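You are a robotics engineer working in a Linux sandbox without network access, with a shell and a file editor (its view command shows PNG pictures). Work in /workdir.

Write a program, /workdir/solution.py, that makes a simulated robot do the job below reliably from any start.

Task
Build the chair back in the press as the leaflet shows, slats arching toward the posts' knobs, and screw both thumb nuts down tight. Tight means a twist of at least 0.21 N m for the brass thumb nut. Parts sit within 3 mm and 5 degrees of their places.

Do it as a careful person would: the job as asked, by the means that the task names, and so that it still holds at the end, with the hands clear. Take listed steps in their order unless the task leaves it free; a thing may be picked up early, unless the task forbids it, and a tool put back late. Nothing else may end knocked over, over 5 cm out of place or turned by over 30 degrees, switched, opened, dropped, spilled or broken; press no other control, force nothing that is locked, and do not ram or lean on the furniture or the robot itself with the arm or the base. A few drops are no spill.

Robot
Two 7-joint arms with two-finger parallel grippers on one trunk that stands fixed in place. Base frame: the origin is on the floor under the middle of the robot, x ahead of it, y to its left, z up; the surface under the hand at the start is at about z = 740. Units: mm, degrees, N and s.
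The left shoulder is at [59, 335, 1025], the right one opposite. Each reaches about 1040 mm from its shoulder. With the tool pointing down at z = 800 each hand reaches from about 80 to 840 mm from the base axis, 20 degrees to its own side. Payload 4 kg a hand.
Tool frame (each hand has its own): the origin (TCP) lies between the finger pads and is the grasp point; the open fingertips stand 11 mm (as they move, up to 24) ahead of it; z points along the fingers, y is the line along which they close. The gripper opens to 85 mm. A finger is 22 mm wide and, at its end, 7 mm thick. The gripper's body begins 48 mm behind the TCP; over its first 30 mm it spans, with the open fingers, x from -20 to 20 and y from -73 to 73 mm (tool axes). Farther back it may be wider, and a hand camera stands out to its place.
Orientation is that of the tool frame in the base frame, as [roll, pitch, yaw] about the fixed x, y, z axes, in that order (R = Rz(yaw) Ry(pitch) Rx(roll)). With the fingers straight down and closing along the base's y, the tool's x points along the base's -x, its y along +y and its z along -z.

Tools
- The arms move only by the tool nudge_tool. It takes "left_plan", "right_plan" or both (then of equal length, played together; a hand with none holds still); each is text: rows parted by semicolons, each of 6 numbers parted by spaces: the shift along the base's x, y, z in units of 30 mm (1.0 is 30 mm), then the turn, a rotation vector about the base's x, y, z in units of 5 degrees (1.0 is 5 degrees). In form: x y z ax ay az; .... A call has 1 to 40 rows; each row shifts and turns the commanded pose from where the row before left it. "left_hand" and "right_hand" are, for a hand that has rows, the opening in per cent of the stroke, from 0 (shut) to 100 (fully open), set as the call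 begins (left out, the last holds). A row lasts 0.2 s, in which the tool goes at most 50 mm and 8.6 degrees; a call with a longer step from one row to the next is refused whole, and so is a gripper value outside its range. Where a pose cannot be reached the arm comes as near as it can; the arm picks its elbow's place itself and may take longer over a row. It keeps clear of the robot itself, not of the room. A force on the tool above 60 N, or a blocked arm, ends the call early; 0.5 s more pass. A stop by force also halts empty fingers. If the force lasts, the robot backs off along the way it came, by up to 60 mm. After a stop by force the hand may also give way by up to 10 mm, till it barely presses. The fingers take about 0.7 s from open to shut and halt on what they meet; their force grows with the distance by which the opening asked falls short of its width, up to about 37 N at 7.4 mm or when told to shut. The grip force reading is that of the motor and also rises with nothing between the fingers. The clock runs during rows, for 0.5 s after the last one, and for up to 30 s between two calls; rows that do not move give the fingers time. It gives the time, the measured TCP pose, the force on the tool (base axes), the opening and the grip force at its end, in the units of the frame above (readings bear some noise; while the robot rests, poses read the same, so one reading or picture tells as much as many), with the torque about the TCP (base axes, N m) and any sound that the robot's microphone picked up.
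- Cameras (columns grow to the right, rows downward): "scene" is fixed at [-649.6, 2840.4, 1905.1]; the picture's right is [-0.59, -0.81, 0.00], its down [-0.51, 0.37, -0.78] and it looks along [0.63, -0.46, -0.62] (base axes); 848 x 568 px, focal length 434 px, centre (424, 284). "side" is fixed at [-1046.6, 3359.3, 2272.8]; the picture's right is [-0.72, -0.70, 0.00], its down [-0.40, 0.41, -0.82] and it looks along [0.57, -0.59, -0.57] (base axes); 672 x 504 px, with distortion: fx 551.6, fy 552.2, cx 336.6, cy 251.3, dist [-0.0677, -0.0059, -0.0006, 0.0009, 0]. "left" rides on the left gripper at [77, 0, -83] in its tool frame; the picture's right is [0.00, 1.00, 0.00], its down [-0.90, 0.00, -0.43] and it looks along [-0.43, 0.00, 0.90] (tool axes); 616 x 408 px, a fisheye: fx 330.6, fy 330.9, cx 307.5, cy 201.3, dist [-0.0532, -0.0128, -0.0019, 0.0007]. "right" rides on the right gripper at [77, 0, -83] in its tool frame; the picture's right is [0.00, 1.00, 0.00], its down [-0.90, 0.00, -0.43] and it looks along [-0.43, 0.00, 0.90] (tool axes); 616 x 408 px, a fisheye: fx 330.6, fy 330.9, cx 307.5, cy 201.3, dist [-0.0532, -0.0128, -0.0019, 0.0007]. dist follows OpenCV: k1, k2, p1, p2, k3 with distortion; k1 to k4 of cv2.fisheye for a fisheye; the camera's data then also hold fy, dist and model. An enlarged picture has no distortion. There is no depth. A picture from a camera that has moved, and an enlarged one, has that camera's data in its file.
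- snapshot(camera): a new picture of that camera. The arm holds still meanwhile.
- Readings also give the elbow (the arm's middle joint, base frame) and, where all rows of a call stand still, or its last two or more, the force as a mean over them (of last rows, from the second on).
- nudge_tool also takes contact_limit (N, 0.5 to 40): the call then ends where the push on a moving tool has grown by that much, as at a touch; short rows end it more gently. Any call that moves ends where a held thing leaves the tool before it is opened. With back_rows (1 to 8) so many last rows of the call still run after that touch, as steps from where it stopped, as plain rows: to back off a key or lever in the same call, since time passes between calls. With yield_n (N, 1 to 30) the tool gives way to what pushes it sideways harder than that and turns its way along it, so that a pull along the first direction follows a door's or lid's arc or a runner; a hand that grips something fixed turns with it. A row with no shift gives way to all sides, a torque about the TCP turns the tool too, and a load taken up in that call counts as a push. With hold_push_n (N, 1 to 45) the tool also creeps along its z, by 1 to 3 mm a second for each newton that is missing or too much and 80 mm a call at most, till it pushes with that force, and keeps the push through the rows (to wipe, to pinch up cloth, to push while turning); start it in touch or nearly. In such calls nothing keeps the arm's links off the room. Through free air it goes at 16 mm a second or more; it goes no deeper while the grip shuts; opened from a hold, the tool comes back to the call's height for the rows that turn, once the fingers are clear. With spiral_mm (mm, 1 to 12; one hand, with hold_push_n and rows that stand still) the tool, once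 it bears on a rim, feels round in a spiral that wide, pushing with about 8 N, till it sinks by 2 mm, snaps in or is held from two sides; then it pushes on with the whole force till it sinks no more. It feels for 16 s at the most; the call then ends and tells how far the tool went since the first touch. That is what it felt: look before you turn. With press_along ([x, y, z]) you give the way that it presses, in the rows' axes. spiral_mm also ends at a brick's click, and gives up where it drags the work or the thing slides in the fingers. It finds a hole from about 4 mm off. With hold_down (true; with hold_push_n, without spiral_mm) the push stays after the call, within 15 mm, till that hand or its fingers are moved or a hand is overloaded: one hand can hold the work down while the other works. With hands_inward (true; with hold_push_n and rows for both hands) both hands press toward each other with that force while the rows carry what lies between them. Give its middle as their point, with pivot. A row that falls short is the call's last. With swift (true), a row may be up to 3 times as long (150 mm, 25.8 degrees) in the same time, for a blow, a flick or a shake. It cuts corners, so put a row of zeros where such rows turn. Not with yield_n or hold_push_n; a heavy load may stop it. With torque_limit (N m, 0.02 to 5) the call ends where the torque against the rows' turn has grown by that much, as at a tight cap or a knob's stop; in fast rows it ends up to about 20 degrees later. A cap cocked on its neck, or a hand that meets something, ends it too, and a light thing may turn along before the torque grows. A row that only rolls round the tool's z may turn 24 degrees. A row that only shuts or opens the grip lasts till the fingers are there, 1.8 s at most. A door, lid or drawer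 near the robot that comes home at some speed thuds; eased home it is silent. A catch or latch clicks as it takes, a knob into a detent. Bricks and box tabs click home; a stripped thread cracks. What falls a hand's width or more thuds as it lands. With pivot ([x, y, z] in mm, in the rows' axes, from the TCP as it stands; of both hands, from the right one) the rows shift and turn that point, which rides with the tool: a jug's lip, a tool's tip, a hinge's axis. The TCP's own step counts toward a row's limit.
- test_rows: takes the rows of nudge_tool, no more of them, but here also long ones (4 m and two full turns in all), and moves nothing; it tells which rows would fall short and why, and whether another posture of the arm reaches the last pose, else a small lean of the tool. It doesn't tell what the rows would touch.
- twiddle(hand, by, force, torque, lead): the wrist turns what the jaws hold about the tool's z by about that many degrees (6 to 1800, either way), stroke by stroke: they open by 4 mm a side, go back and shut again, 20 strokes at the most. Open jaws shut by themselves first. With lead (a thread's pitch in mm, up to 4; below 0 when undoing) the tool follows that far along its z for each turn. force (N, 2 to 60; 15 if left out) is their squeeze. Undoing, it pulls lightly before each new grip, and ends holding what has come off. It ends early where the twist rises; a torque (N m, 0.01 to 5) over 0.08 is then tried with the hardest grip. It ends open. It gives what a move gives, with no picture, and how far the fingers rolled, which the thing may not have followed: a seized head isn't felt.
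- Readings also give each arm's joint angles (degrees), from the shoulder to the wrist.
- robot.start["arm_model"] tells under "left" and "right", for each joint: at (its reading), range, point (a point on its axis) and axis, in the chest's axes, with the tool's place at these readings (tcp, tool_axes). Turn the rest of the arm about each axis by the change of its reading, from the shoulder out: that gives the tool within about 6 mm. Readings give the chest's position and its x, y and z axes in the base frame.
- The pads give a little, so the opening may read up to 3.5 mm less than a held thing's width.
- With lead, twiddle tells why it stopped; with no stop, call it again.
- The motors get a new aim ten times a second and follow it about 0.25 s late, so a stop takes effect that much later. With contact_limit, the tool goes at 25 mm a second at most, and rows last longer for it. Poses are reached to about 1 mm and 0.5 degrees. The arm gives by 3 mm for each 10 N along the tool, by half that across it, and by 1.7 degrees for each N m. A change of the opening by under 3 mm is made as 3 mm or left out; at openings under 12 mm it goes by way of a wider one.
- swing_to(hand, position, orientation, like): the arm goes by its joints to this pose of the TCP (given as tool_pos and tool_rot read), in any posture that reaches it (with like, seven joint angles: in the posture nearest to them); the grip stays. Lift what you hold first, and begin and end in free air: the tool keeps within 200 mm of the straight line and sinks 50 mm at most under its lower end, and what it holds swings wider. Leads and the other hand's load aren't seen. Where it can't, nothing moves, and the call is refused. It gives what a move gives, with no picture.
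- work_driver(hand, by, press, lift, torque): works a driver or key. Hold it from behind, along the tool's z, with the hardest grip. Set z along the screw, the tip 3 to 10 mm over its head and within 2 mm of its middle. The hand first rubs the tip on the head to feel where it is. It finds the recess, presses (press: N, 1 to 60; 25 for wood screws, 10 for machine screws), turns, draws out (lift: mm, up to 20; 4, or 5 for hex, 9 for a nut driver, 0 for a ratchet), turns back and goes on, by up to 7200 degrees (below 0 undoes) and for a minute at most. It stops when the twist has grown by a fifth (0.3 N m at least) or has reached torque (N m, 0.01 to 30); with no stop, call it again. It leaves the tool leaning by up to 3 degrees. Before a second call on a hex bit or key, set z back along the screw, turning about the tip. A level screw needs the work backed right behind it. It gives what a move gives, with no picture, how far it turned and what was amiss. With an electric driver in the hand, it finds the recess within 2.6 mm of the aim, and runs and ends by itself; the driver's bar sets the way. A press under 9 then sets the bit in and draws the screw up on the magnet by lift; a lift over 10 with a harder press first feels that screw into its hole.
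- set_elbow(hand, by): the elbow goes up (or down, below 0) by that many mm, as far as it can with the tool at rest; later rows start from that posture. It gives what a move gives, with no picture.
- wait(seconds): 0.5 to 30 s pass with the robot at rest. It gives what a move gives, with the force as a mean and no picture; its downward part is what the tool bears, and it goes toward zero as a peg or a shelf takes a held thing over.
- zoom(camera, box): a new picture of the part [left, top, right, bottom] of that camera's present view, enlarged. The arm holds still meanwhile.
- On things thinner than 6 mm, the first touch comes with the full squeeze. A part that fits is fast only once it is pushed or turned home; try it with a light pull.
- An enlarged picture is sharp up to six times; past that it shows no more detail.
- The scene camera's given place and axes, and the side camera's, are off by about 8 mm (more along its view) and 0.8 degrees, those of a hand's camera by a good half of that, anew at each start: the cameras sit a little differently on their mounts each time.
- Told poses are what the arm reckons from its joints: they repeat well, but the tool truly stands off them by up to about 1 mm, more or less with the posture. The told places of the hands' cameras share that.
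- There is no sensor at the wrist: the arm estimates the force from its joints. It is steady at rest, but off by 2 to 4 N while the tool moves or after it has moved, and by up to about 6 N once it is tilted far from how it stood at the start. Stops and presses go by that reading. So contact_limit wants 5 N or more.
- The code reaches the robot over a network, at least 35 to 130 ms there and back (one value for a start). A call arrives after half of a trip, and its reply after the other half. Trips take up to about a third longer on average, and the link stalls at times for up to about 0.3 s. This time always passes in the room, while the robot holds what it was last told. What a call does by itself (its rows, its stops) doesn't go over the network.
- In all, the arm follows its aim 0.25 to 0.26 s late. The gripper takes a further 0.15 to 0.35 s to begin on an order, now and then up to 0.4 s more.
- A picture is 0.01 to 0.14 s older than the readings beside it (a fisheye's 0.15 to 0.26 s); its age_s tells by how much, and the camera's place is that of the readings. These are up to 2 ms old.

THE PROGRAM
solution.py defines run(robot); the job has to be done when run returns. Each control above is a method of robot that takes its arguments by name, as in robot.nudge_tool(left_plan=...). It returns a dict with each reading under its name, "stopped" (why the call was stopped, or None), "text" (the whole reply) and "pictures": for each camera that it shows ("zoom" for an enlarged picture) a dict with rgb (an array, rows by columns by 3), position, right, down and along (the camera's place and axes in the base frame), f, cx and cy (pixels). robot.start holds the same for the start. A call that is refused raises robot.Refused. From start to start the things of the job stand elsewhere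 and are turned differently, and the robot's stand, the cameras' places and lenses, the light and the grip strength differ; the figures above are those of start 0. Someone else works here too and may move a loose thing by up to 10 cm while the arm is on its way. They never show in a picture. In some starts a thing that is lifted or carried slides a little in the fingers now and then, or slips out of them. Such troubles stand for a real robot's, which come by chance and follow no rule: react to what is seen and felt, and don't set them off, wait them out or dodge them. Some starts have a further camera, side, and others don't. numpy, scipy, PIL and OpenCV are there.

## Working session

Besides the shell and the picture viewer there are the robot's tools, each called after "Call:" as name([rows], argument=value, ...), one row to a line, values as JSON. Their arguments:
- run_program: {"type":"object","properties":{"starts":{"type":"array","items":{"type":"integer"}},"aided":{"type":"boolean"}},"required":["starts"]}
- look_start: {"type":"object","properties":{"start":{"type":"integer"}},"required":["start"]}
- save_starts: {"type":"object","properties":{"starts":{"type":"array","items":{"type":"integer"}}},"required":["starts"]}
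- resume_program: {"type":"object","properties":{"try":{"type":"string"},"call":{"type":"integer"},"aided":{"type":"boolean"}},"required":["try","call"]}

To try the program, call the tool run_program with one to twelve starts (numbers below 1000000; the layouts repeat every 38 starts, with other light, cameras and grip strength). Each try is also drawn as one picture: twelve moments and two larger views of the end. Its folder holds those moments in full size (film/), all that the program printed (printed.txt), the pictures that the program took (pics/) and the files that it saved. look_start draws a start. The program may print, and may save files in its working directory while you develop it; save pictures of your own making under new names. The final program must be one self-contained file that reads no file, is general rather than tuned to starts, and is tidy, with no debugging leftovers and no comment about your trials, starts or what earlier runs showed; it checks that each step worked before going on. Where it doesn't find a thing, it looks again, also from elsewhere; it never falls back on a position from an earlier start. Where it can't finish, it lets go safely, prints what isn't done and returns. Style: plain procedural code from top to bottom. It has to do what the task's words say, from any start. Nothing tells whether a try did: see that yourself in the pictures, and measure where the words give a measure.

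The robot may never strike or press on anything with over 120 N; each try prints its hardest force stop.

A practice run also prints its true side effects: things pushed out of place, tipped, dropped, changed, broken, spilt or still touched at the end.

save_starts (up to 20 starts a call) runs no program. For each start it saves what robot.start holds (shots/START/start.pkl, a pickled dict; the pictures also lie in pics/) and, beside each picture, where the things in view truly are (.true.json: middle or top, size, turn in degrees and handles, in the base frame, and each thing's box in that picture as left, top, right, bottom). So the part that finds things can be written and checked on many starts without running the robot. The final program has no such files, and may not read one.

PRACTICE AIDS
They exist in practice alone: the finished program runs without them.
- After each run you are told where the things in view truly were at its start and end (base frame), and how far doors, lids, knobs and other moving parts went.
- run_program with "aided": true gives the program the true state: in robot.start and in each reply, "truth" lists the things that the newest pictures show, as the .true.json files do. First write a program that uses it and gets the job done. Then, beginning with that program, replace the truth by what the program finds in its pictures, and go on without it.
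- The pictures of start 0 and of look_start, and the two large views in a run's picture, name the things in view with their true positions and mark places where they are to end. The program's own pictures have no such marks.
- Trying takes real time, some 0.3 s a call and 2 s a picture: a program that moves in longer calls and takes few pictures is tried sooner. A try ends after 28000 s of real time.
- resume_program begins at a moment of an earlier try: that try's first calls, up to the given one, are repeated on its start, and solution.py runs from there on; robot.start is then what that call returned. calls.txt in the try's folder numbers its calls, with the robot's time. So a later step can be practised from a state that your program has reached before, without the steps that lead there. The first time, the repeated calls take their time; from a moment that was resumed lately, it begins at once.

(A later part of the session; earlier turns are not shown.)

Call:
run_program(starts=[39,42,65,73,75,46], aided=true)

```text
start 39: the program ran to its end; ended at 1578 s after 986 calls; force stops 0; side effects: none; picture: runs/043_start39/film.png
truly, at the start (base frame, mm): ash chair post middle [561.0, -47.0, 754.0], turned -90.0 degrees; ash chair post middle [624.0, -101.0, 754.0], turned -91.0 degrees; short oak rung middle [617.0, 385.0, 818.0], turned -105.0 degrees; short oak rung middle [670.0, 371.0, 818.0], turned -105.0 degrees; short oak rung middle [723.0, 356.0, 818.0], turned -105.0 degrees; arched cherry slat middle [598.0, 316.0, 818.0], turned -105.0 degrees; arched cherry slat middle [651.0, 301.0, 818.0], turned -105.0 degrees; arched cherry slat middle [705.0, 287.0, 818.0], turned -105.0 degrees; walnut saddle block middle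 [542.0, -288.0, 752.0], turned -94.0 degrees; walnut saddle block middle [527.0, -366.0, 752.0], turned -126.0 degrees; press bar middle [691.0, -89.0, 750.0], turned -91.0 degrees; steel washer middle [785.0, -344.0, 756.0], turned -103.0 degrees; steel washer middle [769.0, -412.0, 756.0], turned -103.0 degrees; brass thumb nut middle [633.0, -411.0, 747.0], turned -8.0 degrees; brass thumb nut middle [503.0, -145.0, 747.0], turned -143.0 degrees; walnut hand knob middle [558.0, 530.0, 748.0], turned -90.0 degrees
truly, at the end (base frame, mm): ash chair post middle [803.0, -47.0, 782.0], turned -90.0 degrees; ash chair post middle [803.0, -48.0, 920.0], turned -90.0 degrees; short oak rung middle [803.0, 59.0, 851.0], turned -165.0 degrees; short oak rung middle [803.0, 119.0, 851.0], turned -150.0 degrees; short oak rung middle [803.0, -1.0, 851.0], turned -150.0 degrees; arched cherry slat middle [803.0, -71.0, 851.0], turned -90.0 degrees; arched cherry slat middle [803.0, -132.0, 851.0], turned -90.0 degrees; arched cherry slat middle [803.0, -192.0, 850.0], turned -90.0 degrees; walnut saddle block middle [803.0, -157.0, 933.0], turned -90.0 degrees; walnut saddle block middle [803.0, 89.0, 934.0], turned -90.0 degrees; press bar middle [804.0, -40.0, 955.0], turned -90.0 degrees; steel washer middle [804.0, 200.0, 967.0], turned -38.0 degrees; brass thumb nut middle [803.0, -280.0, 975.0], turned -128.0 degrees; brass thumb nut middle [803.0, 200.0, 976.0], turned 32.0 degrees
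The chair back is in the press and both thumb nuts are tight.

start 42: the program ran to its end; ended at 1503 s after 900 calls; force stops 0; side effects: none; picture: runs/043_start42/film.png
truly, at the start (base frame, mm): ash chair post middle [485.0, -1.0, 754.0], turned -88.0 degrees; ash chair post middle [593.0, -47.0, 754.0], turned -91.0 degrees; short oak rung middle [565.0, 401.0, 818.0], turned -120.0 degrees; short oak rung middle [613.0, 374.0, 818.0], turned -120.0 degrees; short oak rung middle [661.0, 347.0, 818.0], turned -120.0 degrees; arched cherry slat middle [529.0, 339.0, 818.0], turned -120.0 degrees; arched cherry slat middle [577.0, 311.0, 818.0], turned -120.0 degrees; arched cherry slat middle [625.0, 284.0, 818.0], turned -120.0 degrees; walnut saddle block middle [873.0, -462.0, 752.0], turned -132.0 degrees; walnut saddle block middle [625.0, -392.0, 752.0], turned -90.0 degrees; press bar middle [661.0, -56.0, 750.0], turned -88.0 degrees; steel washer middle [728.0, -367.0, 756.0], turned -98.0 degrees; steel washer middle [719.0, -436.0, 756.0], turned -98.0 degrees; brass thumb nut middle [594.0, -328.0, 747.0], turned 54.0 degrees; brass thumb nut middle [507.0, -468.0, 747.0], turned -125.0 degrees
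truly, at the end (base frame, mm): ash chair post middle [753.0, -47.0, 782.0], turned -90.0 degrees; ash chair post middle [754.0, -47.0, 920.0], turned -90.0 degrees; short oak rung middle [753.0, 120.0, 851.0], turned -162.0 degrees; short oak rung middle [753.0, 60.0, 851.0], turned 180.0 degrees; short oak rung middle [753.0, 0.0, 851.0], turned 180.0 degrees; arched cherry slat middle [753.0, -71.0, 851.0], turned -90.0 degrees; arched cherry slat middle [753.0, -131.0, 851.0], turned -90.0 degrees; arched cherry slat middle [753.0, -191.0, 850.0], turned -90.0 degrees; walnut saddle block middle [754.0, -156.0, 933.0], turned -90.0 degrees; walnut saddle block middle [754.0, 88.0, 934.0], turned 90.0 degrees; press bar middle [754.0, -41.0, 955.0], turned -90.0 degrees; steel washer middle [754.0, 200.0, 967.0], turned -8.0 degrees; steel washer middle [754.0, -280.0, 966.0], turned -47.0 degrees; brass thumb nut middle [753.0, 200.0, 976.0], turned 136.0 degrees; brass thumb nut middle [753.0, -280.0, 975.0], turned 111.0 degrees
The chair back is in the press and both thumb nuts are tight.

start 65: the program ran to its end; ended at 1343 s after 847 calls; force stops 0; side effects: none; picture: runs/043_start65/film.png
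truly, at the start (base frame, mm): ash chair post middle [455.0, 35.0, 754.0], turned -98.0 degrees; ash chair post middle [552.0, -75.0, 754.0], turned -92.0 degrees; short oak rung middle [550.0, 364.0, 818.0], turned -66.0 degrees; short oak rung middle [600.0, 387.0, 818.0], turned -66.0 degrees; short oak rung middle [650.0, 409.0, 818.0], turned -66.0 degrees; arched cherry slat middle [579.0, 298.0, 818.0], turned -66.0 degrees; arched cherry slat middle [629.0, 321.0, 818.0], turned -66.0 degrees; arched cherry slat middle [680.0, 343.0, 818.0], turned -66.0 degrees; walnut saddle block middle [489.0, -269.0, 752.0], turned 6.0 degrees; walnut saddle block middle [576.0, -326.0, 752.0], turned -127.0 degrees; press bar middle [611.0, -24.0, 750.0], turned -91.0 degrees; steel washer middle [740.0, -360.0, 756.0], turned -81.0 degrees; steel washer middle [751.0, -429.0, 756.0], turned -81.0 degrees; brass thumb nut middle [589.0, -416.0, 747.0], turned 161.0 degrees; brass thumb nut middle [524.0, -399.0, 747.0], turned -178.0 degrees
truly, at the end (base frame, mm): ash chair post middle [703.0, -47.0, 782.0], turned -90.0 degrees; ash chair post middle [703.0, -47.0, 920.0], turned -90.0 degrees; short oak rung middle [703.0, 120.0, 851.0], turned -105.0 degrees; short oak rung middle [703.0, 60.0, 851.0], turned -104.0 degrees; short oak rung middle [703.0, 0.0, 851.0], turned -86.0 degrees; arched cherry slat middle [703.0, -71.0, 851.0], turned -90.0 degrees; arched cherry slat middle [703.0, -131.0, 850.0], turned -90.0 degrees; arched cherry slat middle [703.0, -191.0, 850.0], turned -90.0 degrees; walnut saddle block middle [704.0, -155.0, 933.0], turned -90.0 degrees; walnut saddle block middle [703.0, 89.0, 934.0], turned -90.0 degrees; press bar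 middle [704.0, -40.0, 955.0], turned -90.0 degrees; steel washer middle [704.0, -280.0, 966.0], turned -91.0 degrees; steel washer middle [703.0, 200.0, 968.0], turned -23.0 degrees; brass thumb nut middle [703.0, 200.0, 977.0], turned 105.0 degrees; brass thumb nut middle [703.0, -280.0, 975.0], turned -25.0 degrees
The chair back is in the press and both thumb nuts are tight.

start 73: the program ran to its end; ended at 1439 s after 849 calls; force stops 0; side effects: none; picture: runs/043_start73/film.png
truly, at the start (base frame, mm): ash chair post middle [443.0, -17.0, 754.0], turned 100.0 degrees; ash chair post middle [542.0, -32.0, 754.0], turned -90.0 degrees; short oak rung middle [543.0, 428.0, 818.0], turned -89.0 degrees; short oak rung middle [598.0, 429.0, 818.0], turned -89.0 degrees; short oak rung middle [653.0, 430.0, 818.0], turned -89.0 degrees; arched cherry slat middle [545.0, 356.0, 818.0], turned -89.0 degrees; arched cherry slat middle [600.0, 357.0, 818.0], turned -89.0 degrees; arched cherry slat middle [655.0, 358.0, 818.0], turned -89.0 degrees; walnut saddle block middle [748.0, -317.0, 752.0], turned -37.0 degrees; walnut saddle block middle [421.0, -396.0, 752.0], turned -149.0 degrees; press bar middle [610.0, 52.0, 750.0], turned -92.0 degrees; steel washer middle [598.0, -291.0, 756.0], turned -71.0 degrees; steel washer middle [621.0, -357.0, 756.0], turned -71.0 degrees; brass thumb nut middle [484.0, -301.0, 747.0], turned -109.0 degrees; brass thumb nut middle [501.0, -389.0, 747.0], turned 46.0 degrees; washer rest middle [609.0, -324.0, 747.0], turned -71.0 degrees
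truly, at the end (base frame, mm): ash chair post middle [703.0, 3.0, 782.0], turned -90.0 degrees; ash chair post middle [703.0, 3.0, 920.0], turned -90.0 degrees; short oak rung middle [703.0, 170.0, 851.0], turned -135.0 degrees; short oak rung middle [703.0, 109.0, 851.0], turned -120.0 degrees; short oak rung middle [703.0, 50.0, 851.0], turned -120.0 degrees; arched cherry slat middle [703.0, -21.0, 851.0], turned -90.0 degrees; arched cherry slat middle [703.0, -81.0, 850.0], turned -90.0 degrees; arched cherry slat middle [703.0, -141.0, 850.0], turned -90.0 degrees; walnut saddle block middle [703.0, -105.0, 933.0], turned -90.0 degrees; walnut saddle block middle [703.0, 139.0, 934.0], turned -89.0 degrees; press bar middle [704.0, 10.0, 955.0], turned -90.0 degrees; steel washer middle [703.0, 249.0, 967.0], turned -42.0 degrees; brass thumb nut middle [703.0, -230.0, 975.0], turned 97.0 degrees; brass thumb nut middle [703.0, 250.0, 976.0], turned -180.0 degrees
The chair back is in the press and both thumb nuts are tight.

start 75: the program ran to its end; ended at 1320 s after 795 calls; force stops 0; side effects: none; picture: runs/043_start75/film.png
truly, at the start (base frame, mm): ash chair post middle [456.0, 90.0, 754.0], turned -90.0 degrees; ash chair post middle [513.0, -40.0, 754.0], turned -90.0 degrees; short oak rung middle [519.0, 438.0, 818.0], turned -79.0 degrees; short oak rung middle [573.0, 448.0, 818.0], turned -79.0 degrees; short oak rung middle [627.0, 458.0, 818.0], turned -79.0 degrees; arched cherry slat middle [532.0, 367.0, 818.0], turned -79.0 degrees; arched cherry slat middle [587.0, 377.0, 818.0], turned -79.0 degrees; arched cherry slat middle [641.0, 388.0, 818.0], turned -79.0 degrees; walnut saddle block middle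 [437.0, -164.0, 752.0], turned -2.0 degrees; walnut saddle block middle [479.0, -392.0, 752.0], turned -98.0 degrees; press bar middle [605.0, 7.0, 750.0], turned -96.0 degrees; steel washer middle [666.0, -325.0, 756.0], turned -75.0 degrees; steel washer middle [684.0, -393.0, 756.0], turned -75.0 degrees; brass thumb nut middle [577.0, -399.0, 747.0], turned 32.0 degrees; brass thumb nut middle [507.0, -317.0, 747.0], turned -146.0 degrees
truly, at the end (base frame, mm): ash chair post middle [703.0, 2.0, 782.0], turned -90.0 degrees; ash chair post middle [703.0, 3.0, 919.0], turned -90.0 degrees; short oak rung middle [703.0, 170.0, 851.0], turned -135.0 degrees; short oak rung middle [703.0, 110.0, 851.0], turned -120.0 degrees; short oak rung middle [703.0, 50.0, 851.0], turned -134.0 degrees; arched cherry slat middle [703.0, -21.0, 851.0], turned -90.0 degrees; arched cherry slat middle [703.0, -81.0, 850.0], turned -90.0 degrees; arched cherry slat middle [703.0, -141.0, 850.0], turned -90.0 degrees; walnut saddle block middle [703.0, 141.0, 934.0], turned 90.0 degrees; walnut saddle block middle [704.0, -106.0, 933.0], turned 90.0 degrees; press bar middle [703.0, 10.0, 955.0], turned -90.0 degrees; steel washer middle [704.0, 250.0, 967.0], turned -37.0 degrees; steel washer middle [704.0, -231.0, 966.0], turned -43.0 degrees; brass thumb nut middle [703.0, -230.0, 975.0], turned -72.0 degrees; brass thumb nut middle [703.0, 250.0, 976.0], turned -112.0 degrees
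The chair back is in the press and both thumb nuts are tight.

start 46: the program ran to its end; ended at 1276 s after 717 calls; force stops 0; side effects: none; picture: runs/043_start46/film.png
truly, at the start (base frame, mm): ash chair post middle [370.0, -21.0, 754.0], turned -88.0 degrees; ash chair post middle [440.0, -75.0, 754.0], turned -89.0 degrees; short oak rung middle [453.0, 297.0, 818.0], turned -60.0 degrees; short oak rung middle [501.0, 325.0, 818.0], turned -60.0 degrees; short oak rung middle [548.0, 352.0, 818.0], turned -60.0 degrees; arched cherry slat middle [489.0, 235.0, 818.0], turned -60.0 degrees; arched cherry slat middle [536.0, 262.0, 818.0], turned -60.0 degrees; arched cherry slat middle [584.0, 289.0, 818.0], turned -60.0 degrees; walnut saddle block middle [411.0, -406.0, 752.0], turned 55.0 degrees; walnut saddle block middle [757.0, -498.0, 752.0], turned -99.0 degrees; press bar middle [509.0, -116.0, 750.0], turned -86.0 degrees; steel washer middle [545.0, -419.0, 756.0], turned -88.0 degrees; steel washer middle [547.0, -489.0, 756.0], turned -88.0 degrees; brass thumb nut middle [337.0, -326.0, 747.0], turned -27.0 degrees; brass thumb nut middle [382.0, -484.0, 747.0], turned -21.0 degrees
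truly, at the end (base frame, mm): ash chair post middle [603.0, -97.0, 782.0], turned -90.0 degrees; ash chair post middle [603.0, -98.0, 920.0], turned -90.0 degrees; short oak rung middle [603.0, 70.0, 851.0], turned -90.0 degrees; short oak rung middle [603.0, 10.0, 851.0], turned -105.0 degrees; short oak rung middle [603.0, -50.0, 851.0], turned -89.0 degrees; arched cherry slat middle [603.0, -241.0, 850.0], turned -90.0 degrees; arched cherry slat middle [603.0, -121.0, 851.0], turned -90.0 degrees; arched cherry slat middle [603.0, -181.0, 850.0], turned -90.0 degrees; walnut saddle block middle [603.0, 40.0, 934.0], turned -90.0 degrees; walnut saddle block middle [603.0, -205.0, 933.0], turned -90.0 degrees; press bar middle [604.0, -90.0, 955.0], turned -90.0 degrees; steel washer middle [603.0, -330.0, 966.0], turned -64.0 degrees; steel washer middle [604.0, 150.0, 967.0], turned 126.0 degrees; brass thumb nut middle [603.0, -330.0, 975.0], turned -131.0 degrees; brass thumb nut middle [603.0, 150.0, 976.0], turned -121.0 degrees
The chair back is in the press and both thumb nuts are tight.
```

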